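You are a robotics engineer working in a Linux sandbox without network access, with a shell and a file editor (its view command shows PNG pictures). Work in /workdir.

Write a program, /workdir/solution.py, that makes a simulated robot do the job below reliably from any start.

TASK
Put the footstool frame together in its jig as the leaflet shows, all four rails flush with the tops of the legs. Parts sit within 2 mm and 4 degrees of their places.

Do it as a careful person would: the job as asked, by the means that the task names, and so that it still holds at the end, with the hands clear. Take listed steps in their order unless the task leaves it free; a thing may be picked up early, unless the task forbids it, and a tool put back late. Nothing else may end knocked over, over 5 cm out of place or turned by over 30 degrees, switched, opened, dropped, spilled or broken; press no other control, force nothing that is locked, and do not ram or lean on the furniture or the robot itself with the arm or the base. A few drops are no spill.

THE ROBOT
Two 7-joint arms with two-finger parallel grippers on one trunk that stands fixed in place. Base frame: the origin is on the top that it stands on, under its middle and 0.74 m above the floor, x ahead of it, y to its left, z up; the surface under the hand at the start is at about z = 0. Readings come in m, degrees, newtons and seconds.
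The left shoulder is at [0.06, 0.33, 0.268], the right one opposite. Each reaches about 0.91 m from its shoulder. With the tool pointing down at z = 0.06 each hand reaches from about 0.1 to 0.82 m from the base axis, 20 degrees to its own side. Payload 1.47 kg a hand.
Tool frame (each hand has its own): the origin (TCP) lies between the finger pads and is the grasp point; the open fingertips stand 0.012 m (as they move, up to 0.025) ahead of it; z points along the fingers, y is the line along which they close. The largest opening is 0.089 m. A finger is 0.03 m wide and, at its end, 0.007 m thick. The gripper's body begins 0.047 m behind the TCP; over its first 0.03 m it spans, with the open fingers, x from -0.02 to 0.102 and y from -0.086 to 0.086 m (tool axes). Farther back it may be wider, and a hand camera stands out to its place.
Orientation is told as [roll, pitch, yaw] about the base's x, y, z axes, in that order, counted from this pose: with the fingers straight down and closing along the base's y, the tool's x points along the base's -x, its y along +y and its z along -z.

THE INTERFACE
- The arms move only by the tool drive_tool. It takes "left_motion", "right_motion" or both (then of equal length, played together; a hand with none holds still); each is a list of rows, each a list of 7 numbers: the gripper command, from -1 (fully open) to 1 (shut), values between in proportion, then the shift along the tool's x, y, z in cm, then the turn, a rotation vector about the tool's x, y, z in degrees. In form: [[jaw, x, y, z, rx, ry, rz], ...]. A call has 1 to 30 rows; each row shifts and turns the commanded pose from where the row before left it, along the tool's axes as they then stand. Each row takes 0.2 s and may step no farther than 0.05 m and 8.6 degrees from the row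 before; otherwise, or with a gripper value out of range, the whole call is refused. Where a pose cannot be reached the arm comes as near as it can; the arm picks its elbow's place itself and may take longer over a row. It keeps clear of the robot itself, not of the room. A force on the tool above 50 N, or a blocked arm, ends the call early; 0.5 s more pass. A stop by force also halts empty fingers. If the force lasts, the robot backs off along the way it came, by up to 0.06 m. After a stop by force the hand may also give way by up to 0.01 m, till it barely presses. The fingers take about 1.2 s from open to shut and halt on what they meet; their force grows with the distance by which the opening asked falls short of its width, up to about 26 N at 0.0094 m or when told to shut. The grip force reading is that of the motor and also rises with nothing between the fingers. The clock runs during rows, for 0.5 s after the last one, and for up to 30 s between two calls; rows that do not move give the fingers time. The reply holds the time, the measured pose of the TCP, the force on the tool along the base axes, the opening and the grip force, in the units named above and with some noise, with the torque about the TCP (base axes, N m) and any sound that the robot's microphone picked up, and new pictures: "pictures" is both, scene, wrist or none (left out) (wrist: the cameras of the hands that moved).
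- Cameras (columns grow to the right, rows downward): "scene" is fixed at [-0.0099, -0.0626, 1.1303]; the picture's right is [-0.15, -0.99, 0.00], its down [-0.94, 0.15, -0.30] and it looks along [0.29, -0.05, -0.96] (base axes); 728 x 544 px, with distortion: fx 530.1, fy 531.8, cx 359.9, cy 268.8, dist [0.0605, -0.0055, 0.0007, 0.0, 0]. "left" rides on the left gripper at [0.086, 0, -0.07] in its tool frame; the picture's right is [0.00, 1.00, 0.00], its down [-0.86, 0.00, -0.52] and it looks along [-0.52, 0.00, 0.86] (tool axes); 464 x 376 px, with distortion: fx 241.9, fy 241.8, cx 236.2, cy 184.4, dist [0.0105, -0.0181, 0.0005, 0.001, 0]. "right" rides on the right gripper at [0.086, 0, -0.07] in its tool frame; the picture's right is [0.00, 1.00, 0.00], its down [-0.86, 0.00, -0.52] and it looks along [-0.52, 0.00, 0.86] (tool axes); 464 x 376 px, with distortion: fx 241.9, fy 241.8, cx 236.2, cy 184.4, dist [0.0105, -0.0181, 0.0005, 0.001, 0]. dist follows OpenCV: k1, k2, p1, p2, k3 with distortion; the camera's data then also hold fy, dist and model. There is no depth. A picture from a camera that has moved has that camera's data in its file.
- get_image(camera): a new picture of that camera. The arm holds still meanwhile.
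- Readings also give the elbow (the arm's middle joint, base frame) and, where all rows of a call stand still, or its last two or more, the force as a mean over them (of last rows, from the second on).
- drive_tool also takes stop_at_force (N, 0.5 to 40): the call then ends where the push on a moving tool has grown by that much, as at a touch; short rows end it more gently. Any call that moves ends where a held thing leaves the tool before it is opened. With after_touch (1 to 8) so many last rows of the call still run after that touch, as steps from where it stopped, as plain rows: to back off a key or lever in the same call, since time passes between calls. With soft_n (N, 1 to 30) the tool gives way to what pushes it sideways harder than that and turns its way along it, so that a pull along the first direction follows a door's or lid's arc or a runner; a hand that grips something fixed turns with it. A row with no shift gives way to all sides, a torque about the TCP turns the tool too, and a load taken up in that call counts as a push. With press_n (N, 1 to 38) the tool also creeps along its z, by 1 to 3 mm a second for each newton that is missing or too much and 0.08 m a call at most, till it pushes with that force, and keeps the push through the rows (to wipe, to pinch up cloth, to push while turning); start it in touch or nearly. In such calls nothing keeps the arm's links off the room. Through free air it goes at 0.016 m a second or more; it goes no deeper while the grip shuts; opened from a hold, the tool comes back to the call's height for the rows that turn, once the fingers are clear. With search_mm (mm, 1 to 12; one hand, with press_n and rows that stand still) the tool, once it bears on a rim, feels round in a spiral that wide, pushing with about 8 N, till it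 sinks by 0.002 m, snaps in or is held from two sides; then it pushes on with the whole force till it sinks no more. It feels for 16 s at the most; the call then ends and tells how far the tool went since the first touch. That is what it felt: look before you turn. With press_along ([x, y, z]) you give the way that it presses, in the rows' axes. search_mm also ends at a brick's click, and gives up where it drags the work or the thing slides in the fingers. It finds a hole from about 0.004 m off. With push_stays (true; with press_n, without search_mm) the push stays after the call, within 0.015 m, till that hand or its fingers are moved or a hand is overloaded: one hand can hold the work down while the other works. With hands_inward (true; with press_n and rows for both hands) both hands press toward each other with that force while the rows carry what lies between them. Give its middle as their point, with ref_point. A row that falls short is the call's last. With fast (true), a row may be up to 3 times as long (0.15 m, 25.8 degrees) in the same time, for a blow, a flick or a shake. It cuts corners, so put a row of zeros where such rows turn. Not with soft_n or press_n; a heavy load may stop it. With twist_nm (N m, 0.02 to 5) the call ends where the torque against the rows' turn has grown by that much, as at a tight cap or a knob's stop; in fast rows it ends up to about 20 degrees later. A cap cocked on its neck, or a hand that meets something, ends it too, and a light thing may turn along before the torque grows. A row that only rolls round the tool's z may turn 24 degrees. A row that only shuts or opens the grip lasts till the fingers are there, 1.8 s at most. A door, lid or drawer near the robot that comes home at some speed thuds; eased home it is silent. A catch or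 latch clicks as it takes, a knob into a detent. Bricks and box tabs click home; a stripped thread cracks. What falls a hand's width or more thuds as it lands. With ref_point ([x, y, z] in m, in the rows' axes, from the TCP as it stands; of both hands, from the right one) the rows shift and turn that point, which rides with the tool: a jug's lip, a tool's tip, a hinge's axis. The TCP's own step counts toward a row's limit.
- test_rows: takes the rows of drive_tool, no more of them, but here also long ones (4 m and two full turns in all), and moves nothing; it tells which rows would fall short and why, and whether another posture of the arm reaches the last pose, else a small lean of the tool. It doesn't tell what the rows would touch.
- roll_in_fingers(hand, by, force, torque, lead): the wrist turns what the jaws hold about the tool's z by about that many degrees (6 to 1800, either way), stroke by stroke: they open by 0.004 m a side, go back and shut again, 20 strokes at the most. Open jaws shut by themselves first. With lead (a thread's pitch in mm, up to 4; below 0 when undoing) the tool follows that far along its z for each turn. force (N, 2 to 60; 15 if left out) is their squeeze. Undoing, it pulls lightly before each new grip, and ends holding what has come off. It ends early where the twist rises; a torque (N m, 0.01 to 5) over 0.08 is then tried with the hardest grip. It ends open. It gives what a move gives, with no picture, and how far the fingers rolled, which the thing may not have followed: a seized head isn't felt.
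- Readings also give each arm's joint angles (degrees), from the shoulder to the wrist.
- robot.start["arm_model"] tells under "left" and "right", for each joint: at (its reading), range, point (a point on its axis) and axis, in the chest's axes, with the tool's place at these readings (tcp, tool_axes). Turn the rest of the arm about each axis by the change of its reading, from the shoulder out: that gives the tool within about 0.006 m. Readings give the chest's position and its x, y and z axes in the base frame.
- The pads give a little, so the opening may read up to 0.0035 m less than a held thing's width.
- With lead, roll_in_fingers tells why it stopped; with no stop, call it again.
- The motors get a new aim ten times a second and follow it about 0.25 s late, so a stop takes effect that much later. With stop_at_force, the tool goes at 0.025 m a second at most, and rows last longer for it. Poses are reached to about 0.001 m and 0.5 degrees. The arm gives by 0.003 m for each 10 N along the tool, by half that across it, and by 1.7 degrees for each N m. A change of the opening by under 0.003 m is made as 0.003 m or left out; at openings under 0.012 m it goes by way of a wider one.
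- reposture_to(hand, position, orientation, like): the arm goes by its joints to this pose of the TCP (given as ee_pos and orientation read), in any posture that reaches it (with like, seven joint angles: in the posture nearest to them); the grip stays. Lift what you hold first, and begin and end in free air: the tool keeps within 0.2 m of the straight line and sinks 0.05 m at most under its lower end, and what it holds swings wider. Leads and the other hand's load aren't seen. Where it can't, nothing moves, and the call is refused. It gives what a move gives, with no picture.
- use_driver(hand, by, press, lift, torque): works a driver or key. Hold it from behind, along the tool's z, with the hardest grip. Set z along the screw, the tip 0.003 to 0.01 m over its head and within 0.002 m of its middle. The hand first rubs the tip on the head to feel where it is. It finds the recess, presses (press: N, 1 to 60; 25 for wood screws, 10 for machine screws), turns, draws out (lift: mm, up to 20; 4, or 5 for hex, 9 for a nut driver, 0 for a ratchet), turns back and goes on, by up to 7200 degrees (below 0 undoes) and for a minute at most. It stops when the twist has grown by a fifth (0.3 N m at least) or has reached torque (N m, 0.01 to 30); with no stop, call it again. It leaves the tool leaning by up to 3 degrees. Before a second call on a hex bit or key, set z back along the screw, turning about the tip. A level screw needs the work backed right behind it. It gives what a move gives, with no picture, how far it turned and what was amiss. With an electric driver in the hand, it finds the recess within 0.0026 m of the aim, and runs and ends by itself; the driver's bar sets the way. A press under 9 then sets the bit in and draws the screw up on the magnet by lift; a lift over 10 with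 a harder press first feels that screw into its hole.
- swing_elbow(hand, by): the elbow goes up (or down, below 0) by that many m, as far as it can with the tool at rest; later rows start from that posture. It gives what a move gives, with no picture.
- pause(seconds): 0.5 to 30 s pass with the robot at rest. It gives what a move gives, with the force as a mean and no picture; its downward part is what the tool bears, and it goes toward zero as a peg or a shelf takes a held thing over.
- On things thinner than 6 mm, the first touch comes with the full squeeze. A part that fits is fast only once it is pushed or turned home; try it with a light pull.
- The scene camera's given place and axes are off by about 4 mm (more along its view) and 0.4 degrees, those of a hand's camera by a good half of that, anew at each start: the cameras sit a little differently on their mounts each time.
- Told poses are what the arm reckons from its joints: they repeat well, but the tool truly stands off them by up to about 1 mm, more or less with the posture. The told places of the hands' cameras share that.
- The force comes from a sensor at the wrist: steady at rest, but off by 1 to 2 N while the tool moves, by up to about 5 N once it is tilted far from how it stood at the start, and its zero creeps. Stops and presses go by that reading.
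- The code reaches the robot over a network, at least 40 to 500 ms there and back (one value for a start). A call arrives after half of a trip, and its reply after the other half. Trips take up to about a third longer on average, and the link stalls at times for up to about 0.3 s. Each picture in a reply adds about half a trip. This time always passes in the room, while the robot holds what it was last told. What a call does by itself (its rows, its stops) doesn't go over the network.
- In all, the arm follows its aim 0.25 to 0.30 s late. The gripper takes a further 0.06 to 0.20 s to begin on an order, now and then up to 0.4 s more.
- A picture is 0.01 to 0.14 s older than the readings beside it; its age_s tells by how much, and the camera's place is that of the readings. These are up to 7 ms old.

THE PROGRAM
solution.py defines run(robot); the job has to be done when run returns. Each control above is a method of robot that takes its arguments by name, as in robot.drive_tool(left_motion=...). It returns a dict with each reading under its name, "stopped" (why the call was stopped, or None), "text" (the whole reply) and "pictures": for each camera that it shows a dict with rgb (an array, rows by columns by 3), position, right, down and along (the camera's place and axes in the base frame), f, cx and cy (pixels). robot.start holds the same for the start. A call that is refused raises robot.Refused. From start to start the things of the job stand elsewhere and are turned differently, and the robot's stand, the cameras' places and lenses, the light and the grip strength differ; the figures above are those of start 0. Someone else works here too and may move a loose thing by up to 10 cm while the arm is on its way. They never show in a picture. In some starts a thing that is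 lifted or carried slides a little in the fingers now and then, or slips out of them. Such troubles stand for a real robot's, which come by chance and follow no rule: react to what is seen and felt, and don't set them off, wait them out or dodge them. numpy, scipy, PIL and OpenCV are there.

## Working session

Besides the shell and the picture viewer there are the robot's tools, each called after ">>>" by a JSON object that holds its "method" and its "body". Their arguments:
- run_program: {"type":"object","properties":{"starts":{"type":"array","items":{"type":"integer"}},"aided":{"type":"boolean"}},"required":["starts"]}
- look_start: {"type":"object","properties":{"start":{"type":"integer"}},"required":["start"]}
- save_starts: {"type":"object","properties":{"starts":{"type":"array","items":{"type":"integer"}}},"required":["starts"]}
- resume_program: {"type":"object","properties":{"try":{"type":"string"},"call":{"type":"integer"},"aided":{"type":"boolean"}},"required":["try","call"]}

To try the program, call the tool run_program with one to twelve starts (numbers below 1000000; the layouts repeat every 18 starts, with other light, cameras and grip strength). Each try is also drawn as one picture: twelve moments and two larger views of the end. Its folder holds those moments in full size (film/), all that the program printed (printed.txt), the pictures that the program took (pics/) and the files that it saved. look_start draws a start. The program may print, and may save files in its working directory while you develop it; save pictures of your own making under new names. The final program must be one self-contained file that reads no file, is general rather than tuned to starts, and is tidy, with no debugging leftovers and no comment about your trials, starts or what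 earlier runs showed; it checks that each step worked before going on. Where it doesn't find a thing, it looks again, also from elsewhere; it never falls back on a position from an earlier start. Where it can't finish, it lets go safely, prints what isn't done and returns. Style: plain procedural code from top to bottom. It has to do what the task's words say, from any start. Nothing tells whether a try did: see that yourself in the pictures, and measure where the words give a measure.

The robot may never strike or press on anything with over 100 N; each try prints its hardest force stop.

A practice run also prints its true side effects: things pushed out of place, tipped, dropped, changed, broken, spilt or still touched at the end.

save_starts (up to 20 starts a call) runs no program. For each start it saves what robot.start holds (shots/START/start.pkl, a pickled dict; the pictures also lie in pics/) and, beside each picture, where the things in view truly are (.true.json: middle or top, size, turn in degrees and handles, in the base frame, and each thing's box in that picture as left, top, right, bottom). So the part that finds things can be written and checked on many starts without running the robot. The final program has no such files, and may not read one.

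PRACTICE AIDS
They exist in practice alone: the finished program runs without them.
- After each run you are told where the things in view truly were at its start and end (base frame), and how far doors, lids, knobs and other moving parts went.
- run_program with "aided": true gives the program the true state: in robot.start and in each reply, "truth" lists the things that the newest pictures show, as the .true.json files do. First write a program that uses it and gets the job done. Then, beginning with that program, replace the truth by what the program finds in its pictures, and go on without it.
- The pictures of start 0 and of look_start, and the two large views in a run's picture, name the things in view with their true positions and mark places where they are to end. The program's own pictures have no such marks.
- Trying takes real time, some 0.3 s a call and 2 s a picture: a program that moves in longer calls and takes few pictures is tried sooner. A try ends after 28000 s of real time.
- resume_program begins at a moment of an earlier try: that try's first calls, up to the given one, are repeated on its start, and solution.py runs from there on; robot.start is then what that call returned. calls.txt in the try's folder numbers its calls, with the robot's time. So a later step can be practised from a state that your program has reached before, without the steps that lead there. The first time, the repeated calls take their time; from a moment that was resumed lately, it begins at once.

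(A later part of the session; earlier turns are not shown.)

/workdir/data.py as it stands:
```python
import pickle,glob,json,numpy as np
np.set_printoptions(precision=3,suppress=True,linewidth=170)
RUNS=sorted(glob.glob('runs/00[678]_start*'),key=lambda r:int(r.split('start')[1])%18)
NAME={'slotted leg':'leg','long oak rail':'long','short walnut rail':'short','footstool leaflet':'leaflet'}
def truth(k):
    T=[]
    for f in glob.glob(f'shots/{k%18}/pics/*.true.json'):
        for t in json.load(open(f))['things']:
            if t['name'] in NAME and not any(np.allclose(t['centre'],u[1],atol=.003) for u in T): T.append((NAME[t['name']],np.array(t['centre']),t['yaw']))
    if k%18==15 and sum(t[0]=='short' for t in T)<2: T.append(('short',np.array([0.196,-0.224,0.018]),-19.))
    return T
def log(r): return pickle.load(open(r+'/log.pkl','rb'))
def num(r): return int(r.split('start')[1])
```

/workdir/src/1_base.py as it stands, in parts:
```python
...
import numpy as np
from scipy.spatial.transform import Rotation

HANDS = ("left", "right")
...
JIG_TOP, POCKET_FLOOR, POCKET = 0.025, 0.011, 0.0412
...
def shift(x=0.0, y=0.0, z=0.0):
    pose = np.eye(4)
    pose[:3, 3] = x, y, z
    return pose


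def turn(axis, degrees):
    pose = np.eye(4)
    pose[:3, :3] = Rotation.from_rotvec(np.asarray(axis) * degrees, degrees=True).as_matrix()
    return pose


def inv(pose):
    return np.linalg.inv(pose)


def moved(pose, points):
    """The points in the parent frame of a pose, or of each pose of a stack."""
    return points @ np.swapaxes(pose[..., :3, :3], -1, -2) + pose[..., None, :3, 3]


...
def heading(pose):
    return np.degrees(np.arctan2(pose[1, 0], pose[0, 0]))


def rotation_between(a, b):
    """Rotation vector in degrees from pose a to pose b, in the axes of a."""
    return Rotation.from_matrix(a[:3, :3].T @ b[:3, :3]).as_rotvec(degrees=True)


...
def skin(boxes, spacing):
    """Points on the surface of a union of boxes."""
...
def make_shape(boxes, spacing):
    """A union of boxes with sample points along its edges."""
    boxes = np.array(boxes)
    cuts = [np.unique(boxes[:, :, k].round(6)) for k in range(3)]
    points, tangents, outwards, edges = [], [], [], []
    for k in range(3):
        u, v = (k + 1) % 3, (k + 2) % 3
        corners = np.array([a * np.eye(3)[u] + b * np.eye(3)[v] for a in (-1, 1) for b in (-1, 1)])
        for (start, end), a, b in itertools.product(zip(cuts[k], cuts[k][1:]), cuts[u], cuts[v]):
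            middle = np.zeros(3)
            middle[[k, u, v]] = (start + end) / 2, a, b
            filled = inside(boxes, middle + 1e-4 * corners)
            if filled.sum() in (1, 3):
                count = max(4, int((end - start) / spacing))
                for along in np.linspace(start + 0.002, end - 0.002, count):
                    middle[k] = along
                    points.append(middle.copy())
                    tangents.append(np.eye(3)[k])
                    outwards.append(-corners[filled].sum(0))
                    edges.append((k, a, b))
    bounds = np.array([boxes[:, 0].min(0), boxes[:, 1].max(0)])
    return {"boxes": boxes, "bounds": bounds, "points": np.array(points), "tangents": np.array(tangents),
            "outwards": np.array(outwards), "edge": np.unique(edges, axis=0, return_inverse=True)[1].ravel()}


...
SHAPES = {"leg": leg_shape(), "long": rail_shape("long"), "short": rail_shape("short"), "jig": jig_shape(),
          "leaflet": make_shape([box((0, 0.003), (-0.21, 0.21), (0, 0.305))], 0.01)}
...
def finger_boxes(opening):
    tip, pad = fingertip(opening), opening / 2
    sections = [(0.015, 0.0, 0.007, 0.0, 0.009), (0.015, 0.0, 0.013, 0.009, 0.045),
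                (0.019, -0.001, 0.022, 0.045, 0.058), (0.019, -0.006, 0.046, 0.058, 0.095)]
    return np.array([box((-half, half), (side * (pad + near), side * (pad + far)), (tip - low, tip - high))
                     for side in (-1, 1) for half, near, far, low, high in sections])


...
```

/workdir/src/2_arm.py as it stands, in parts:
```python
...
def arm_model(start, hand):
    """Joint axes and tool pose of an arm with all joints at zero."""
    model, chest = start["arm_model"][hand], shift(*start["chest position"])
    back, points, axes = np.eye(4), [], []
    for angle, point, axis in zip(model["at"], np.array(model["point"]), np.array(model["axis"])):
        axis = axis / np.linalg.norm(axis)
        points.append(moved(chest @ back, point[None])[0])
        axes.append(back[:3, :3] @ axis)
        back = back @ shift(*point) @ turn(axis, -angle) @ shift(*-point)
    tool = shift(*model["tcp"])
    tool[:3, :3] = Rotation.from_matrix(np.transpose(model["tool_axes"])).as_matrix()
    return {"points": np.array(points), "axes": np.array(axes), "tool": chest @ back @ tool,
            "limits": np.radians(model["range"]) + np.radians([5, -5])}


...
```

```bash
cd /workdir && cat > src/3_vision.py <<'E'


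# ---------------------------------------------------------------- pictures

MOUNT = shift(0.086, 0, -0.07) @ turn(Z, 90) @ turn(X, -31.14)
SHADE_AND_HUES = np.float32([[1 / 3, 1 / 3, 1 / 3], [2, -2, 0], [0, 1.3, -1.3]]).T


def make_view(job, hand, picture, opening):
    """A hand camera's picture with its pose and the pixels that the hand itself leaves free."""
    told = shift(*picture["position"])
    told[:3, :3] = Rotation.from_matrix(np.transpose([picture[key] for key in ("right", "down", "along")])).as_matrix()
    rgb = cv2.GaussianBlur(picture["rgb"].astype(np.float32), (0, 0), 0.6)
    tones = np.log(rgb + 10) @ SHADE_AND_HUES
    tones[..., 1:] = cv2.GaussianBlur(tones[..., 1:], (0, 0), 0.8)
    view = {"hand": hand, "lens": picture, "tool": told @ inv(MOUNT), "camera": told @ job["camera_error"][hand],
            "rgb": rgb, "tones": tones, "fingers": finger_boxes(opening)[[0, 1, 2, 4, 5, 6]]}
    view["free"] = np.zeros(rgb.shape[:2], np.uint8)
    view["free"][4:-16, 4:-4] = 1
    for bounds in finger_boxes(opening):
        corners = project(view, moved(view["tool"], skin([bounds] + np.zeros((1, 2, 3)), 0.01) * [1.1, 1, 1.05]))
        cv2.fillConvexPoly(view["free"], cv2.convexHull(corners.clip(-2000, 2000).astype(np.int32)), 0)
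    return view


def project(view, points):
    local = moved(inv(view["camera"]), points)
    x, y = local[..., 0] / np.maximum(local[..., 2], 1e-3), local[..., 1] / np.maximum(local[..., 2], 1e-3)
    lens = view["lens"]
    k1, k2, p1, p2 = lens["dist"][:4]
    square = np.minimum(x * x + y * y, 3)
    gain = 1 + k1 * square + k2 * square ** 2 + 2 * np.clip(p1 * y + p2 * x, -0.01, 0.01)
    return np.stack([lens["f"] * (x * gain + p2 * square) + lens["cx"],
                     lens["fy"] * (y * gain + p1 * square) + lens["cy"]], -1)


def sample(image, pixels, mode=cv2.INTER_LINEAR):
    return cv2.remap(image, pixels.clip(-9, 9999).astype(np.float32), None, mode)


def edge_field(tones):
    """For each pixel the edge's normal as a doubled angle, scaled from 0 to about 1 by how clear the edge is."""
    gx, gy = (cv2.Sobel(tones, cv2.CV_32F, dx, 1 - dx, scale=1 / 8) for dx in (1, 0))
    xx, yy, xy = (gx * gx).sum(2), (gy * gy).sum(2), (gx * gy).sum(2)
    scale = 0.5 * (xx + yy) + cv2.GaussianBlur(xx + yy, (0, 0), 2) + 0.025 ** 2
    return np.dstack([xx - yy, 2 * xy]) / scale[..., None]


def doubled(tangents):
    """The doubled-angle normals of edges with these directions."""
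    x, y = tangents[..., 0], tangents[..., 1]
    return np.stack([y * y - x * x, -2 * x * y], -1) / (x * x + y * y + 1e-12)[..., None]


# ---------------------------------------------------------------- finding things on the table

CELL = 0.002
TABLE = np.array([[-0.06, -0.8], [0.78, 0.8]])


def level_map(views, height, area):
    """The edges of all views drawn onto a level plane, where only those at that height agree."""
    xs, ys = (np.arange(low, high, CELL) for low, high in area.T)
    grid = np.dstack(np.broadcast_arrays(xs[None], ys[:, None], height))
    total, weight = 0, 0.5
    for view in views:
        pixels = project(view, grid)
        free = cv2.erode(sample(view["free"], pixels, cv2.INTER_NEAREST), np.ones((3, 3)))
        trust = (free * np.minimum(1, 0.5 / np.linalg.norm(grid - view["camera"][:3, 3], axis=2)) ** 3).astype(np.float32)
        total = total + edge_field(sample(view["tones"], pixels)) * trust[..., None]
        weight = weight + trust
    return total / weight[..., None]


def guesses(field, area, kind, rest, yaws, count):
    """The poses at which the outline of a shape's top, resting as given, best matches a level map."""
    shape = SHAPES[kind]
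    points, tangents = moved(rest, shape["points"]), shape["tangents"] @ rest[:3, :3].T
    top = points[:, 2] > points[:, 2].max() - 1e-4
    weights = np.bincount(shape["edge"][top])[shape["edge"][top]] ** -0.4
    half = int(np.linalg.norm(points[:, :2], axis=1).max() / CELL) + 2
    padded = cv2.copyMakeBorder(field, half, half, half, half, cv2.BORDER_CONSTANT)
    best, best_yaw = np.zeros(field.shape[:2], np.float32), np.zeros(field.shape[:2])
    for yaw in yaws:
        spin = turn(Z, yaw)[:3, :3].T
        cells = ((points[top] @ spin)[:, :2] / CELL).round().astype(int) + half
        pattern = np.zeros((2 * half + 1, 2 * half + 1, 2), np.float32)
        np.add.at(pattern, (cells[:, 1], cells[:, 0]), doubled(tangents[top] @ spin) * weights[:, None] / weights.sum())
        score = cv2.matchTemplate(padded, pattern, cv2.TM_CCORR)
        best_yaw[score > best] = yaw
        best = np.maximum(best, score)
    rows, columns = np.nonzero(best == cv2.dilate(best, np.ones((9, 9))))
    order = np.argsort(-best[rows, columns])[:count]
    return [(best[row, column], shift(*(area[0] + CELL * np.array([column, row]))) @ turn(Z, best_yaw[row, column]) @ rest)
            for row, column in zip(rows[order], columns[order])]
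E
cat > v1.py <<'E'
for f in ('1_base','2_arm','3_vision'): exec(open(f'src/{f}.py').read())
from data import *
import sys,time
job={'camera_error':{h:np.eye(4) for h in HANDS}}
for r in [RUNS[int(a)] for a in sys.argv[1:]]:
    L=log(r);views=[make_view(job,h,p,op) for i,(h,p,t,op) in enumerate(L) if i%7<4]
    T=truth(num(r));ims=[]
    for kind,rest,h,yaws,n in [('jig',np.eye(4),.025,np.arange(-90,90,1.5),3),('leg',shift(z=.075),.15,np.arange(0,90,6),7),('long',shift(z=.018),.036,np.arange(0,180,1.5),5),('short',shift(z=.018),.036,np.arange(0,180,1.5),8)]:
        t0=time.time();F=level_map(views,h,TABLE);t1=time.time();G=guesses(F,TABLE,kind,rest,yaws,n)
        s=''
        for sc,p in G:
            d=[(np.linalg.norm(c[:2]-p[:2,3]),k) for k,c,y in T];d=min(d)
            s+=f' {sc:.2f}'+(f'[{d[1]} {d[0]*1000:.0f}]' if d[0]<0.05 else f'({p[0,3]:.2f},{p[1,3]:.2f})')
        print(r,kind,s,f'{t1-t0:.1f} {time.time()-t1:.1f}')
        if kind!='short': ims.append(np.linalg.norm(F,axis=2))
    cv2.imwrite('tmp/m.png',(np.hstack(ims)*300).clip(0,255).astype(np.uint8))
cv2.imwrite('tmp/free.png',np.hstack([(v['rgb'][...,::-1]*(0.5+0.5*v['free'][...,None])).astype(np.uint8) for v in views[:2]]))
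E
python v1.py 0 14 17 8 1
```

```text
runs/007_start108 jig  0.61(0.33,-0.05) 0.28(0.35,-0.05) 0.27(0.33,-0.03) 0.8 5.4
runs/007_start108 leg  0.55[leg 3] 0.45[leg 4] 0.39[leg 2] 0.34[leg 4] 0.28[leg 29] 0.27[leg 22] 0.27[leg 26] 0.6 0.6
runs/007_start108 long  0.56[long 1] 0.49[long 1] 0.39[long 38] 0.39[long 24] 0.38[long 38] 0.8 4.8
runs/007_start108 short  0.69[long 1] 0.63[long 30] 0.55[long 40] 0.54[long 7] 0.54[long 5] 0.53[long 30] 0.52(0.31,-0.54) 0.52[short 3] 0.6 3.7
runs/008_start122 jig  0.62(0.33,-0.05) 0.30(0.35,-0.05) 0.26(0.33,-0.07) 0.5 4.0
runs/008_start122 leg  0.62[leg 2] 0.53[leg 2] 0.48[leg 1] 0.47[leg 1] 0.34[leg 28] 0.31[leg 26] 0.30[leg 24] 0.5 0.4
runs/008_start122 long  0.64[long 3] 0.64[long 1] 0.44[long 39] 0.42[long 37] 0.41[long 43] 0.6 5.9
runs/008_start122 short  0.74[long 3] 0.74[long 9] 0.73[long 5] 0.70[long 7] 0.63[long 35] 0.62[long 33] 0.62[long 31] 0.60[long 19] 0.8 4.2
runs/008_start125 jig  0.84(0.33,-0.05) 0.38(0.33,-0.07) 0.37(0.33,-0.03) 0.6 6.5
runs/008_start125 leg  0.71[leg 1] 0.61[leg 1] 0.55[leg 1] 0.46[leg 2] 0.38[leg 25] 0.37[leg 27] 0.36[leg 28] 0.5 0.5
runs/008_start125 long  0.71[long 1] 0.64[long 1] 0.45[long 40] 0.44[long 39] 0.43[long 37] 0.6 5.4
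runs/008_start125 short  0.68[long 1] 0.67[long 5] 0.63[long 32] 0.62[short 1] 0.61[long 31] 0.60[long 28] 0.58[long 31] 0.55[long 19] 0.6 5.4
runs/007_start116 jig  0.55(0.33,-0.05) 0.28(0.35,-0.05) 0.24(0.30,-0.08) 0.8 6.5
runs/007_start116 leg  0.41[leg 2] 0.27[leg 4] 0.25[leg 27] 0.24[leg 28] 0.23[leg 2] 0.22[leg 27] 0.22[leg 2] 0.5 0.4
runs/007_start116 long  0.65[long 5] 0.45[long 37] 0.43[long 1] 0.41[long 40] 0.39[long 24] 0.6 6.7
runs/007_start116 short  0.67[long 11] 0.67[long 7] 0.65[long 28] 0.59[long 29] 0.58[long 43] 0.54[short 5] 0.53[short 5] 0.52[long 48] 0.7 5.2
runs/006_start1 jig  0.82(0.33,0.00) 0.38(0.33,-0.02) 0.38(0.36,0.00) 0.7 6.0
runs/006_start1 leg  0.58[leg 2] 0.58[leg 1] 0.53[leg 1] 0.51[leg 1] 0.31[leg 25] 0.31[leg 28] 0.30[leg 25] 0.8 0.6
runs/006_start1 long  0.62[long 1] 0.61[long 0] 0.42[long 39] 0.41[long 37] 0.41[long 38] 0.8 5.9
runs/006_start1 short  0.68[long 5] 0.65[long 2] 0.61[long 31] 0.59[long 31] 0.58[long 31] 0.58[long 28] 0.53[long 47] 0.52(0.42,-0.27) 0.7 5.6
```

View /workdir/tmp/m.png

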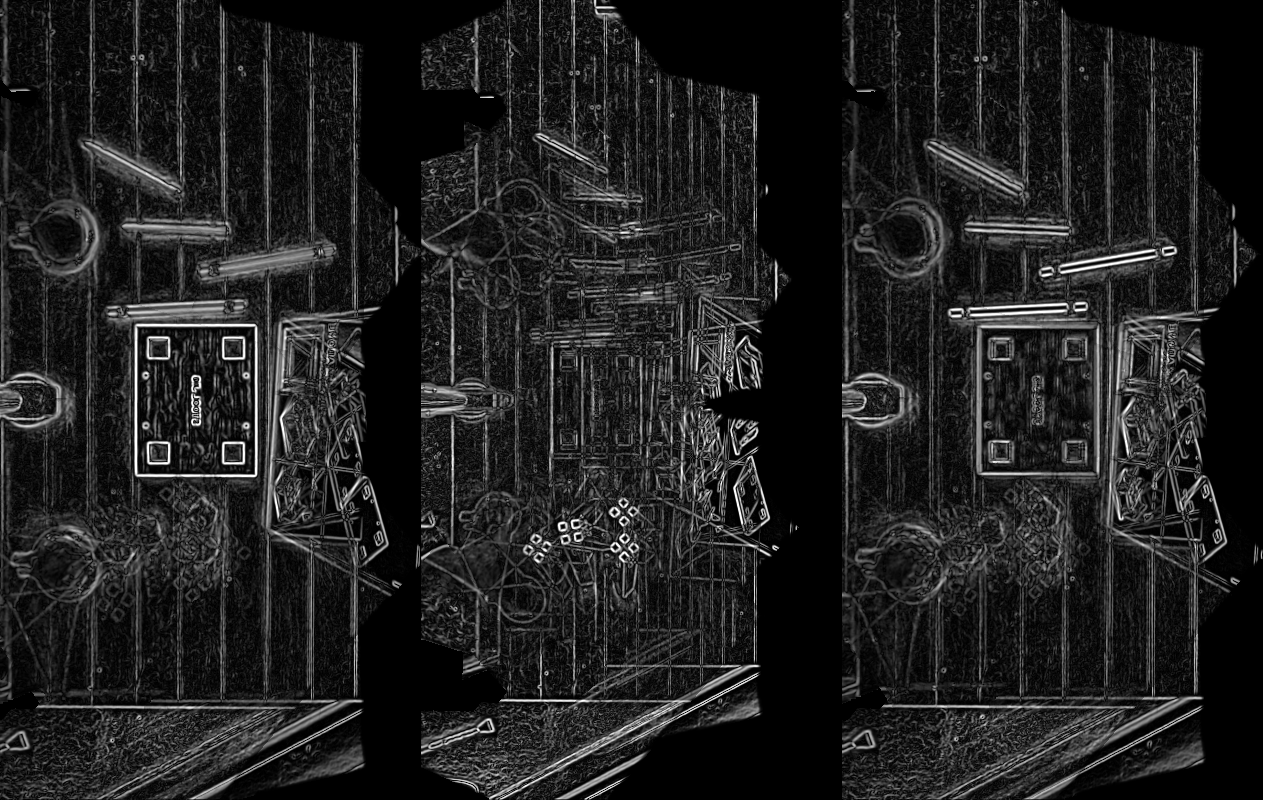

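```bash
cd /workdir && cat > src/3_vision.py <<'E'


# ---------------------------------------------------------------- pictures

MOUNT = shift(0.086, 0, -0.07) @ turn(Z, 90) @ turn(X, -31.14)
SHADE_AND_HUES = np.float32([[1 / 3, 1 / 3, 1 / 3], [2, -2, 0], [0, 1.3, -1.3]]).T


def make_view(job, hand, picture, opening):
    """A hand camera's picture with its pose and the pixels that the hand itself leaves free."""
    told = shift(*picture["position"])
    told[:3, :3] = Rotation.from_matrix(np.transpose([picture[key] for key in ("right", "down", "along")])).as_matrix()
    rgb = cv2.GaussianBlur(picture["rgb"].astype(np.float32), (0, 0), 0.6)
    tones = np.log(rgb + 10) @ SHADE_AND_HUES
    tones[..., 1:] = cv2.GaussianBlur(tones[..., 1:], (0, 0), 0.8)
    view = {"hand": hand, "lens": picture, "tool": told @ inv(MOUNT), "camera": told @ job["camera_error"][hand],
            "rgb": rgb, "tones": tones, "fingers": finger_boxes(opening), "free": np.zeros(rgb.shape[:2], np.uint8)}
    view["free"][4:-16, 4:-4] = 1
    for bounds in view["fingers"]:
        corners = project(view, moved(view["tool"], skin(bounds[None], 0.01) * [1.1, 1, 1.05]))
        cv2.fillConvexPoly(view["free"], cv2.convexHull(corners.clip(-2000, 2000).astype(np.int32)), 0)
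    return view


def project(view, points):
    local = moved(inv(view["camera"]), points)
    depth = np.maximum(local[..., 2], 1e-3)
    x, y, lens = local[..., 0] / depth, local[..., 1] / depth, view["lens"]
    k1, k2, p1, p2 = lens["dist"][:4]
    square = np.minimum(x * x + y * y, 3)
    gain = 1 + k1 * square + k2 * square ** 2 + 2 * np.clip(p1 * y + p2 * x, -0.01, 0.01)
    return np.stack([lens["f"] * (x * gain + p2 * square) + lens["cx"],
                     lens["fy"] * (y * gain + p1 * square) + lens["cy"]], -1)


def sample(image, pixels, mode=cv2.INTER_LINEAR):
    return cv2.remap(image, pixels.clip(-9, 9999).astype(np.float32), None, mode)


def as_complex(vectors):
    return vectors[..., 0] + 1j * vectors[..., 1]


def edge_field(tones):
    """For each pixel the edge's normal as a squared complex number, about 1 long where the edge is clear."""
    gx, gy = (cv2.Sobel(tones, cv2.CV_32F, dx, 1 - dx, scale=1 / 8) for dx in (1, 0))
    energy = (gx * gx + gy * gy).sum(2)
    return ((gx + 1j * gy) ** 2).sum(2) / (0.5 * energy + cv2.GaussianBlur(energy, (0, 0), 2) + 0.025 ** 2)


# ---------------------------------------------------------------- fitting edges

def hidden(points, eye, pose, boxes, margin):
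    """Which points a body hides from the eye."""
    local = moved(inv(pose), points)[:, None]
    rays = moved(inv(pose), eye[None]) - local + 1e-12
    a, b = (boxes[:, 0] - margin - local) / rays, (boxes[:, 1] + margin - local) / rays
    enter, leave = np.minimum(a, b).max(2), np.maximum(a, b).min(2)
    return ((enter < leave) & (leave > 0) & (enter < 1)).any(1)


def visible_edges(view, kind, pose, others):
    """Index, pixel and pixel step along the edge of each edge point in sight."""
    shape, eye = SHAPES[kind], view["camera"][:3, 3]
    points = moved(pose, shape["points"])
    pixels = project(view, points)
    index = np.nonzero(((pixels > 5) & (pixels < np.subtract(view["free"].shape[::-1], (6, 18)))).all(1))[0]
    bodies = [(pose, shape["boxes"], -5e-5), (view["tool"], view["fingers"], 0.0003)]
    for body in bodies + [(at, SHAPES[other]["boxes"], 0.001) for other, at in others]:
        index = index[~hidden(points[index], eye, *body)]
    steps = project(view, points[index] + 0.005 * shape["tangents"][index] @ pose[:3, :3].T) - pixels[index]
    return index, as_complex(pixels[index]), as_complex(steps)


def clear_edges(view, kind, pose, others):
    """The edge points in sight that have no other edge close beside them, with their normals in the picture."""
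    index, pixels, steps = visible_edges(view, kind, pose, others)
    along = steps / (np.abs(steps) + 1e-9)
    offsets = (pixels[None] - pixels[:, None]) / along[:, None]
    edge = SHAPES[kind]["edge"][index]
    crowded = ((np.abs(offsets.imag) < 2.2) & (np.abs(offsets.real) < 0.7 * np.abs(steps))
               & (np.abs((along[None] / along[:, None]).real) > 0.85) & (edge[None] != edge[:, None]))
    keep = ~crowded.any(1) & (np.abs(steps) > 0.7)
    if kind == "jig":
        keep &= SHAPES[kind]["points"][index, 2] > JIG_TOP - 1e-4
    return index[keep], pixels[keep], 1j * along[keep]


def find_edges(view, pixels, normals, reach):
    """Along each normal, the offset of the best edge nearby, its contrast, and which side is the brighter."""
    offsets = np.arange(-reach - 1.5, reach + 1.6, 0.5)
    profile = 0
    for aside in (-0.8, 0, 0.8):
        spots = pixels[:, None] + normals[:, None] * (offsets + 1j * aside)
        profile = profile + sample(view["rgb"], np.dstack([spots.real, spots.imag]), cv2.INTER_CUBIC) / 3
    slope = profile[:, 2:] - profile[:, :-2]
    contrast = np.linalg.norm(slope, axis=2) / (profile.mean((1, 2))[:, None] + 25)
    before, here, after = contrast[:, :-2], contrast[:, 1:-1], contrast[:, 2:]
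    peaks = np.where((here >= before) & (here > after), here, 0)
    best = np.arange(len(pixels)), (np.sqrt(peaks) * np.exp(-0.7 * (offsets[2:-2] / reach) ** 2)).argmax(1)
    fine = 0.25 * (before - after)[best] / np.minimum((before - 2 * here + after)[best], -1e-9)
    return offsets[2:-2][best[1]] + fine.clip(-0.5, 0.5), peaks[best], np.sign(slope[:, 1:-1].sum(2)[best])


def twist(values):
    """A small shift in metres and turn in degrees as a pose."""
    pose = shift(*values[:3])
    pose[:3, :3] = Rotation.from_rotvec(values[3:6], degrees=True).as_matrix()
    return pose


def fit_edges(views, kind, pose_in, spreads, others=(), reaches=(3, 2, 1.5)):
    """Fit values, expected within their spreads of zero, so that the shape at pose_in(view, values) lies on the
    pictures' edges. Returns the values, the share of the shape's edge points that lie on an edge, and their number."""
    shape, spreads = SHAPES[kind], np.append(spreads, 0.2)
    scaled, share, count = np.zeros(len(spreads)), 0.0, 0
    nudges = np.vstack([np.zeros(len(spreads)), 1e-3 * np.eye(len(spreads))[:-1]])
    for reach in reaches:
        slopes, gaps, trusts, edges = [], [], [], []
        for view in views:
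            index, pixels, normals = clear_edges(view, kind, pose_in(view, (scaled * spreads)[:-1]), others)
            if len(index) < 8:
                continue
            offsets, contrast, brighter = find_edges(view, pixels, normals, reach)
            poses = np.array([pose_in(view, values[:-1]) for values in (scaled + nudges) * spreads])
            shifted = (as_complex(project(view, moved(poses, shape["points"][index]))) / normals).real
            slopes.append(np.column_stack([(shifted[1:] - shifted[0]).T / 1e-3, brighter * spreads[-1]]))
            gaps.append(offsets - brighter * spreads[-1] * scaled[-1])
            trusts.append(np.clip(contrast / 0.04 - 0.7, 0, 1))
            edges.append(shape["edge"][index])
        if not slopes:
            return np.zeros(len(spreads) - 1), 0.0, 0
        slopes, gaps, trusts, edges = map(np.concatenate, (slopes, gaps, trusts, edges))
        step = np.zeros(len(spreads))
        for width in reach * np.array([1, 0.7, 0.5, 0.35, 0.3, 0.3]):
            weights = trusts / (1 + ((gaps - slopes @ step) / width) ** 2) ** 2
            step = np.linalg.solve(slopes.T @ (slopes * weights[:, None]) + np.eye(len(step)),
                                   slopes.T @ (weights * gaps) - scaled)
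        scaled += step
        share = np.average(trusts * (np.abs(gaps - slopes @ step) < 0.8), weights=np.bincount(edges)[edges] ** -0.4)
        count = len(gaps)
    return (scaled * spreads)[:-1], share, count


def refine(views, kind, pose, spreads, others=(), reaches=(3, 2, 1.5), axes=None):
    """A pose fitted to the pictures, free to move about its origin along the axes given, or else the base's."""
    frame = shift(*pose[:3, 3])
    if axes is not None:
        frame[:3, :3] = axes[:3, :3]
    local = inv(frame) @ pose
    values, share, count = fit_edges(views, kind, lambda _, change: frame @ twist(change) @ local, spreads, others, reaches)
    return frame @ twist(values) @ local, share, count


ON_TABLE = (0.005, 0.005, 0.0005, 0.05, 0.05, 4)


def calibrate_cameras(job, views):
    """Find how each camera sits on its mount, together with the jig's pose."""
    def jig_in(view, values):
        error = twist(values[6:12] if view["hand"] == "left" else values[12:])
        return view["camera"] @ inv(view["camera"] @ error) @ job["jig"] @ twist(values)

    spreads = (0.005, 0.005, 0.0005, 0.05, 0.05, 1) + (0.002, 0.002, 0.002, 0.25, 0.25, 0.25) * 2
    values, share, _ = fit_edges(views, "jig", jig_in, spreads, bodies_of(job, "jig"), (3, 3, 2, 1.5))
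    job["jig"] = job["jig"] @ twist(values)
    for hand, error in zip(HANDS, (twist(values[6:12]), twist(values[12:]))):
        job["camera_error"][hand] = job["camera_error"][hand] @ error
        for view in views:
            if view["hand"] == hand:
                view["camera"] = view["camera"] @ error
    return share


def bodies_of(job, but):
    """Kind and pose of all known things that may hide the given one."""
    bodies = [(kind, job[kind]) for kind in ("jig", "leaflet") if job[kind] is not None and kind != but]
    return bodies + [(part["kind"], part["pose"]) for part in job["parts"] if part is not but and part["state"] != "lost"]


# ---------------------------------------------------------------- finding things on the table

CELL = 0.002
TABLE = np.array([[-0.06, -0.8], [0.78, 0.8]])


def level_map(views, height, area):
    """The edges of all views drawn onto a level plane, where only those at that height agree."""
    xs, ys = (np.arange(low, high, CELL) for low, high in area.T)
    grid = np.dstack(np.broadcast_arrays(xs[None], ys[:, None], height))
    total, weight = 0, 0.5
    for view in views:
        pixels = project(view, grid)
        free = cv2.erode(sample(view["free"], pixels, cv2.INTER_NEAREST), np.ones((3, 3)))
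        trust = free * np.minimum(1, 0.5 / np.linalg.norm(grid - view["camera"][:3, 3], axis=2)) ** 3
        total = total + edge_field(sample(view["tones"], pixels)) * trust
        weight = weight + trust
    return (total / weight).astype(np.complex64)


def guesses(field, area, kind, rest, yaws, count):
    """The poses at which the outline of a shape's top, resting as given, best matches a level map."""
    shape = SHAPES[kind]
    points, tangents = moved(rest, shape["points"]), shape["tangents"] @ rest[:3, :3].T
    top = points[:, 2] > points[:, 2].max() - 1e-4
    weights = np.bincount(shape["edge"][top])[shape["edge"][top]] ** -0.4
    size = [fft.next_fast_len(side + 110) for side in field.shape]
    spectrum = fft.fft2(field, size)
    best, best_yaw = np.zeros(field.shape, np.float32), np.zeros(field.shape)
    for yaw in yaws:
        spin = np.exp(1j * np.radians(yaw))
        cells = np.round(as_complex(points[top]) * spin / CELL)
        pattern = np.zeros(size, np.complex64)
        np.add.at(pattern, (cells.imag.astype(int), cells.real.astype(int)),
                  (1j * as_complex(tangents[top]) * spin) ** 2 * weights / weights.sum())
        score = fft.ifft2(spectrum * fft.fft2(pattern).conj()).real[:len(field), :field.shape[1]]
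        best_yaw[score > best] = yaw
        best = np.maximum(best, score)
    rows, columns = np.nonzero((best == cv2.dilate(best, np.ones((9, 9)))) & (best > 0.1))
    order = np.argsort(-best[rows, columns])[:count]
    return [shift(*(area[0] + CELL * np.array([column, row]))) @ turn(Z, best_yaw[row, column]) @ rest
            for row, column in zip(rows[order], columns[order])]
E
sed -i 's/^from scipy.spatial.transform import Rotation/from scipy import fft\nfrom scipy.spatial.transform import Rotation/' src/1_base.py
cat > v2.py <<'E'
for f in ('1_base','2_arm','3_vision'): exec(open(f'src/{f}.py').read())
from data import *
import sys,time
out={}
for r in [RUNS[int(a)] for a in sys.argv[1:]]:
    job={'camera_error':{h:np.eye(4) for h in HANDS},'jig':None,'leaflet':None,'parts':[]}
    L=log(r);allv=[make_view(job,h,p,op) for i,(h,p,t,op) in enumerate(L)];views=[v for i,v in enumerate(allv) if i%7<4]
    T=truth(num(r));t0=time.time()
    g=guesses(level_map(views,.025,TABLE),TABLE,'jig',np.eye(4),np.arange(-90,90,2),1)[0];t1=time.time()
    job['jig']=g;sh=calibrate_cameras(job,allv)
    print(r,'jig',job['jig'][:3,3]*1000,'%.2f'%heading(job['jig']),'share %.2f'%sh,[np.r_[job['camera_error'][h][:3,3]*1000,rotation_between(np.eye(4),job['camera_error'][h])].round(2) for h in HANDS],'%.1f %.1f'%(t1-t0,time.time()-t1))
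    s=''
    for k,c,y in T:
        if k=='leaflet': continue
        P=shift(*c)@turn(Z,y)
        if c[2]<0.01: P=P@turn(X,90)
        p,share,n=refine(allv,k,P,ON_TABLE,[('jig',job['jig'])])
        s+=f' {k} {share:.2f} ({(p[0,3]-c[0])*1000:.1f},{(p[1,3]-c[1])*1000:.1f},{(p[2,3]-c[2])*1000:.1f},{(heading(p)-y+180)%360-180:.1f})'
    print(s)
    out[r]=(job['jig'],job['camera_error'])
pickle.dump(out,open(f'tmp/cal{sys.argv[1]}.pkl','wb'))
E
export OMP_NUM_THREADS=1 OPENBLAS_NUM_THREADS=1; python v2.py 0 1 2 3 4 5 6 7 8 > tmp/a.txt & python v2.py 9 10 11 12 13 14 15 16 17 > tmp/b.txt; wait; cat tmp/a.txt tmp/b.txt
```

```text
runs/007_start108 jig [329.421 -49.868   0.313] 0.02 share 0.99 [array([ 3.49, -0.38, -0.84, -0.07,  0.01,  0.1 ]), array([-1.1 , -1.13,  3.29, -0.  ,  0.28, -0.27])] 3.2 0.5
 leg 0.73 (-0.4,-0.4,-0.1,0.0) leg 0.77 (-0.3,0.2,-0.1,0.6) leg 0.76 (-0.4,0.4,-0.3,0.4) leg 0.72 (-0.4,-0.3,-0.1,0.2) long 0.88 (-0.4,-0.7,-0.6,-0.2) short 0.80 (-0.5,-0.4,-0.5,0.5) long 0.89 (-0.2,-0.9,-0.6,0.4) short 0.85 (-0.6,-1.1,-0.5,-0.2)
runs/006_start1 jig [330.238  -0.408   0.008] 0.04 share 0.99 [array([ 0.33, -0.28, -0.77, -0.12, -0.01,  0.18]), array([-0.46,  2.65,  1.79,  0.3 ,  0.13, -0.26])] 3.0 0.5
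 leg 0.79 (0.6,-0.9,-0.2,-0.8) leg 0.77 (-0.4,-0.7,-0.1,0.1) leg 0.79 (0.0,-0.8,-0.1,-0.2) leg 0.77 (0.1,-0.4,-0.4,0.5) long 0.91 (0.0,-0.0,-0.5,0.3) short 0.74 (0.1,-0.8,-0.4,0.5) long 0.87 (0.2,-0.2,-0.9,-0.3) short 0.82 (0.4,-0.0,-0.3,-0.5)
runs/007_start110 jig [ 328.552 -149.741    0.516] 0.00 share 0.97 [array([ 1.83,  1.78,  3.8 , -0.06, -0.17,  0.27]), array([ 0.25,  1.96,  4.66,  0.09,  0.24, -0.09])] 3.1 0.5
 leg 0.71 (-1.1,-1.2,-0.1,0.5) leg 0.74 (-0.7,-0.1,-0.3,0.5) leg 0.71 (-1.4,-0.3,0.0,-0.2) leg 0.76 (-1.4,-0.2,-0.3,0.8) long 0.86 (-1.0,0.7,0.2,-0.2) short 0.82 (-1.4,1.1,0.1,-0.4) long 0.85 (-1.1,0.8,0.3,-0.3) short 0.82 (-0.6,1.2,0.3,0.0)
runs/007_start111 jig [ 330.541 -149.713    0.202] 0.02 share 0.98 [array([ 2.25, -1.8 ,  1.26,  0.04,  0.02, -0.02]), array([ 0.72, -0.35,  0.65, -0.34,  0.03,  0.09])] 1.9 0.3
 leg 0.82 (-0.1,0.0,0.1,0.6) leg 0.85 (0.1,0.9,0.1,0.4) leg 0.82 (0.1,0.8,0.2,0.3) long 0.81 (0.4,0.5,-0.6,0.1) short 0.75 (0.2,0.7,-0.7,0.3) long 0.81 (0.6,0.3,-0.6,0.2) short 0.71 (0.7,0.6,-0.6,-0.3)
runs/007_start112 jig [329.131 -48.964   0.435] 0.00 share 0.98 [array([0.69, 0.24, 1.26, 0.06, 0.  , 0.21]), array([ 0.48, -1.22, -0.72, -0.09, -0.07,  0.3 ])] 2.5 0.3
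 leg 0.87 (-0.1,0.3,0.0,-0.7) leg 0.86 (-0.9,0.9,-0.1,-0.2) leg 0.86 (-0.8,0.6,0.3,0.3) leg 0.91 (-0.4,0.5,0.1,-0.2) long 0.90 (-0.9,0.8,-0.1,-0.0) short 0.86 (-0.6,0.9,-0.1,0.4) long 0.86 (-0.6,0.6,-0.1,-0.2) short 0.85 (-1.1,0.7,-0.5,-0.1)
runs/007_start113 jig [ 330.812 -149.032    0.13 ] 0.01 share 0.98 [array([ 0.49,  1.46,  0.97, -0.25, -0.02, -0.02]), array([ 0.83,  1.53, -0.36, -0.32, -0.16, -0.07])] 2.4 0.3
 leg 0.89 (0.9,0.5,-0.3,0.2) leg 0.85 (0.7,0.5,-0.3,-0.6) leg 0.85 (0.6,1.0,-0.3,0.7) leg 0.84 (1.1,1.2,-0.4,0.4) long 0.85 (0.9,1.1,-0.5,-0.2) short 0.80 (1.2,0.5,-0.1,-0.1) long 0.85 (0.3,0.7,-0.6,0.0) short 0.85 (0.9,0.8,-0.3,-0.3)
runs/007_start114 jig [329.982  49.537  -0.141] 0.08 share 0.98 [array([-1.13,  0.23,  0.57,  0.08, -0.08, -0.02]), array([ 1.21,  0.37,  0.17, -0.08, -0.09, -0.33])] 1.9 0.3
 leg 0.85 (-0.3,-0.3,-0.3,-0.5) leg 0.89 (-0.6,-0.2,-0.2,0.0) leg 0.82 (-0.5,-0.4,-0.3,-0.5) leg 0.84 (-0.5,-1.0,-0.2,1.0) long 0.82 (0.5,-0.4,-0.8,-0.2) short 0.80 (0.5,-1.0,-0.9,-0.3) long 0.82 (0.4,-0.8,-0.0,-0.3) short 0.81 (0.8,-0.8,-0.6,0.4)
runs/007_start115 jig [329.837  49.662   0.096] 0.05 share 0.99 [array([ 2.31, -0.38,  3.45, -0.01,  0.08,  0.06]), array([-4.61,  1.93,  2.47, -0.14,  0.08, -0.33])] 2.2 0.5
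 leg 0.85 (-0.5,-0.9,-0.3,-0.5) leg 0.87 (0.1,-0.7,-0.0,0.5) leg 0.85 (-0.7,-0.2,0.0,0.2) leg 0.81 (-0.0,-0.8,-0.0,0.2) long 0.86 (-0.2,-0.9,-0.9,-0.3) short 0.79 (0.6,-0.7,-0.7,-0.1) long 0.84 (0.6,-0.5,-0.9,-0.0) short 0.80 (0.6,0.2,-0.7,0.3)
runs/007_start116 jig [331.126 -48.551   0.134] 0.05 share 0.98 [array([ 0.54,  2.57, -0.3 , -0.1 , -0.03,  0.19]), array([ 1.55, -0.82, -1.45, -0.02,  0.1 ,  0.19])] 1.9 0.3
 leg 0.81 (0.9,0.6,-0.2,-0.4) leg 0.83 (0.2,1.3,0.3,0.5) leg 0.79 (0.7,0.4,-0.7,0.3) leg 0.80 (0.7,0.9,-0.0,-0.5) long 0.87 (1.3,1.0,-0.5,0.3) short 0.80 (1.4,1.9,-0.5,0.5) long 0.90 (1.1,1.9,-0.3,-0.3) short 0.76 (2.2,2.0,-0.7,-0.2)
runs/007_start117 jig [331.47  -98.077  -0.223] 0.06 share 0.95 [array([-0.49, -1.91,  1.45,  0.05, -0.12, -0.24]), array([ 0.75, -0.74, -5.57, -0.14, -0.01,  0.07])] 3.1 0.5
 leg 0.66 (0.9,1.7,0.5,-0.0) leg 0.74 (0.5,1.8,0.1,-0.8) leg 0.73 (0.8,2.5,0.6,0.5) long 0.81 (1.1,1.6,-1.1,0.1) short 0.70 (1.6,1.1,-1.2,0.3) long 0.80 (1.2,1.1,-1.1,0.5) short 0.49 (1.4,1.2,-0.5,-0.5)
runs/008_start118 jig [330.96   50.53   -0.396] 0.11 share 0.93 [array([-0.89,  0.28, -3.05, -0.04,  0.08, -0.22]), array([-0.8 , -1.93,  0.27,  0.1 ,  0.15, -0.33])] 3.0 0.5
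 leg 0.90 (0.0,0.6,-0.7,0.2) leg 0.86 (0.8,0.2,-0.6,0.5) leg 0.91 (0.1,0.7,-0.4,-0.3) leg 0.86 (0.3,0.5,-0.6,0.8) long 0.84 (1.6,-0.4,-0.8,0.4) short 0.76 (1.2,-1.4,-0.6,0.4) long 0.88 (1.2,0.0,-1.5,0.2) short 0.75 (1.8,-0.7,-0.2,0.0)
runs/008_start119 jig [ 329.255 -150.051   -0.124] -0.06 share 0.98 [array([ 0.16,  2.48, -3.22, -0.07, -0.06, -0.23]), array([ 0.98, -1.48, -2.27, -0.  ,  0.05,  0.03])] 3.1 0.5
 leg 0.79 (-1.0,0.2,0.2,0.4) leg 0.80 (-0.4,0.2,-0.1,0.0) leg 0.81 (0.2,-0.2,-0.1,0.7) leg 0.82 (-0.8,-0.2,-0.3,-0.2) long 0.89 (-0.7,-0.5,-0.6,0.2) short 0.76 (-1.1,-0.7,-0.8,-0.2) long 0.87 (-1.4,-0.2,-0.7,0.1) short 0.84 (-0.9,-0.3,-0.2,-0.4)
runs/008_start120 jig [329.281 250.638   0.053] -0.05 share 1.00 [array([ 0.96,  1.18, -0.99, -0.33, -0.09, -0.32]), array([ 1.59,  0.15,  3.41,  0.15, -0.04, -0.08])] 3.2 0.5
 leg 0.83 (-0.4,0.9,-0.3,-0.3) leg 0.88 (0.2,0.4,0.0,-0.3) leg 0.82 (-0.9,0.1,-0.0,-0.1) leg 0.89 (-0.0,0.8,-0.0,0.3) long 0.92 (-1.4,0.2,-0.5,0.3) short 0.81 (-1.4,0.1,-0.4,-0.1) long 0.93 (-1.7,-0.1,-0.4,0.3) short 0.78 (-1.8,0.2,-0.0,0.1)
runs/008_start121 jig [330.38   50.203   0.023] -0.07 share 1.00 [array([ 0.26, -2.17, -2.74,  0.07,  0.08,  0.33]), array([ 0.82, -0.69,  1.12,  0.21, -0.2 ,  0.19])] 2.1 0.5
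 leg 0.87 (0.6,-0.2,0.1,-0.4) leg 0.87 (0.2,-0.2,-0.7,0.4) leg 0.86 (0.8,0.5,-0.3,-0.2) leg 0.85 (0.2,-0.2,0.1,0.4) long 0.91 (-0.1,0.2,-0.6,-0.1) short 0.84 (-0.6,-0.0,-0.2,-0.4) long 0.93 (-0.4,0.4,-0.2,0.1) short 0.84 (-0.2,0.0,-0.2,-0.2)
runs/008_start122 jig [329.872 -49.72    0.275] 0.02 share 0.98 [array([ 0.69, -0.45, -1.5 ,  0.09, -0.19,  0.07]), array([ 0.66,  2.5 ,  5.17,  0.06, -0.07, -0.04])] 1.9 0.3
 leg 0.81 (-0.2,0.2,-0.3,-0.4) leg 0.79 (-0.7,0.8,-0.2,0.5) leg 0.77 (0.2,0.2,-0.1,0.1) leg 0.79 (-0.3,-0.3,-0.2,-0.4) long 0.92 (0.2,0.2,-0.3,-0.1) short 0.84 (-0.2,0.5,0.1,-0.4) long 0.91 (-0.2,0.1,-0.1,0.4) short 0.80 (-0.5,-0.2,-0.0,0.0)
runs/008_start123 jig [329.769 150.862  -0.142] -0.03 share 0.99 [array([ 2.44,  3.  , -0.51, -0.11,  0.04,  0.07]), array([ 0.99, -0.2 , -0.37,  0.01, -0.09,  0.22])] 2.7 0.3
 leg 0.84 (-0.2,0.8,-0.2,0.3) leg 0.86 (0.3,0.5,-0.5,0.7) leg 0.88 (-0.2,0.2,-0.6,0.3) leg 0.85 (-0.4,0.7,-0.5,-0.8) long 0.92 (-0.7,0.5,-0.8,0.4) short 0.81 (-0.4,0.7,-0.8,-0.4) long 0.91 (-0.9,0.6,-0.6,0.2) short 0.76 (-0.3,0.9,-0.6,0.5)
runs/008_start124 jig [330.762  48.75    0.494] -0.17 share 0.99 [array([ 1.77,  0.11,  0.89, -0.01, -0.01,  0.26]), array([-0.47,  1.66,  4.32,  0.06,  0.06,  0.1 ])] 2.8 0.5
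 leg 0.90 (0.8,-1.4,-0.4,-0.3) leg 0.85 (0.7,-0.8,-0.7,-0.1) leg 0.87 (1.2,-0.7,-0.8,0.2) leg 0.88 (1.2,-1.1,-0.4,0.4) long 0.86 (0.4,-0.7,0.5,-0.0) short 0.73 (-0.3,0.4,0.5,-0.6) long 0.82 (0.6,-0.5,0.3,-0.2) short 0.70 (-0.5,-0.6,-1.0,-0.5)
runs/008_start125 jig [330.958 -49.836   0.158] -0.01 share 0.99 [array([-1.88, -0.15, -0.6 , -0.15,  0.17, -0.4 ]), array([ 1.22,  0.35,  0.12,  0.03, -0.14,  0.17])] 2.6 0.3
 leg 0.84 (0.5,-0.4,-0.3,-0.2) leg 0.85 (1.1,0.4,-0.3,0.5) leg 0.87 (0.7,-0.2,-0.3,0.1) leg 0.86 (0.7,0.2,-0.2,0.3) long 0.86 (1.4,0.1,-0.4,0.4) short 0.74 (0.6,-0.3,-0.1,-0.6) long 0.87 (1.3,0.3,-0.5,0.4) short 0.80 (0.6,-0.4,0.2,0.6)
```

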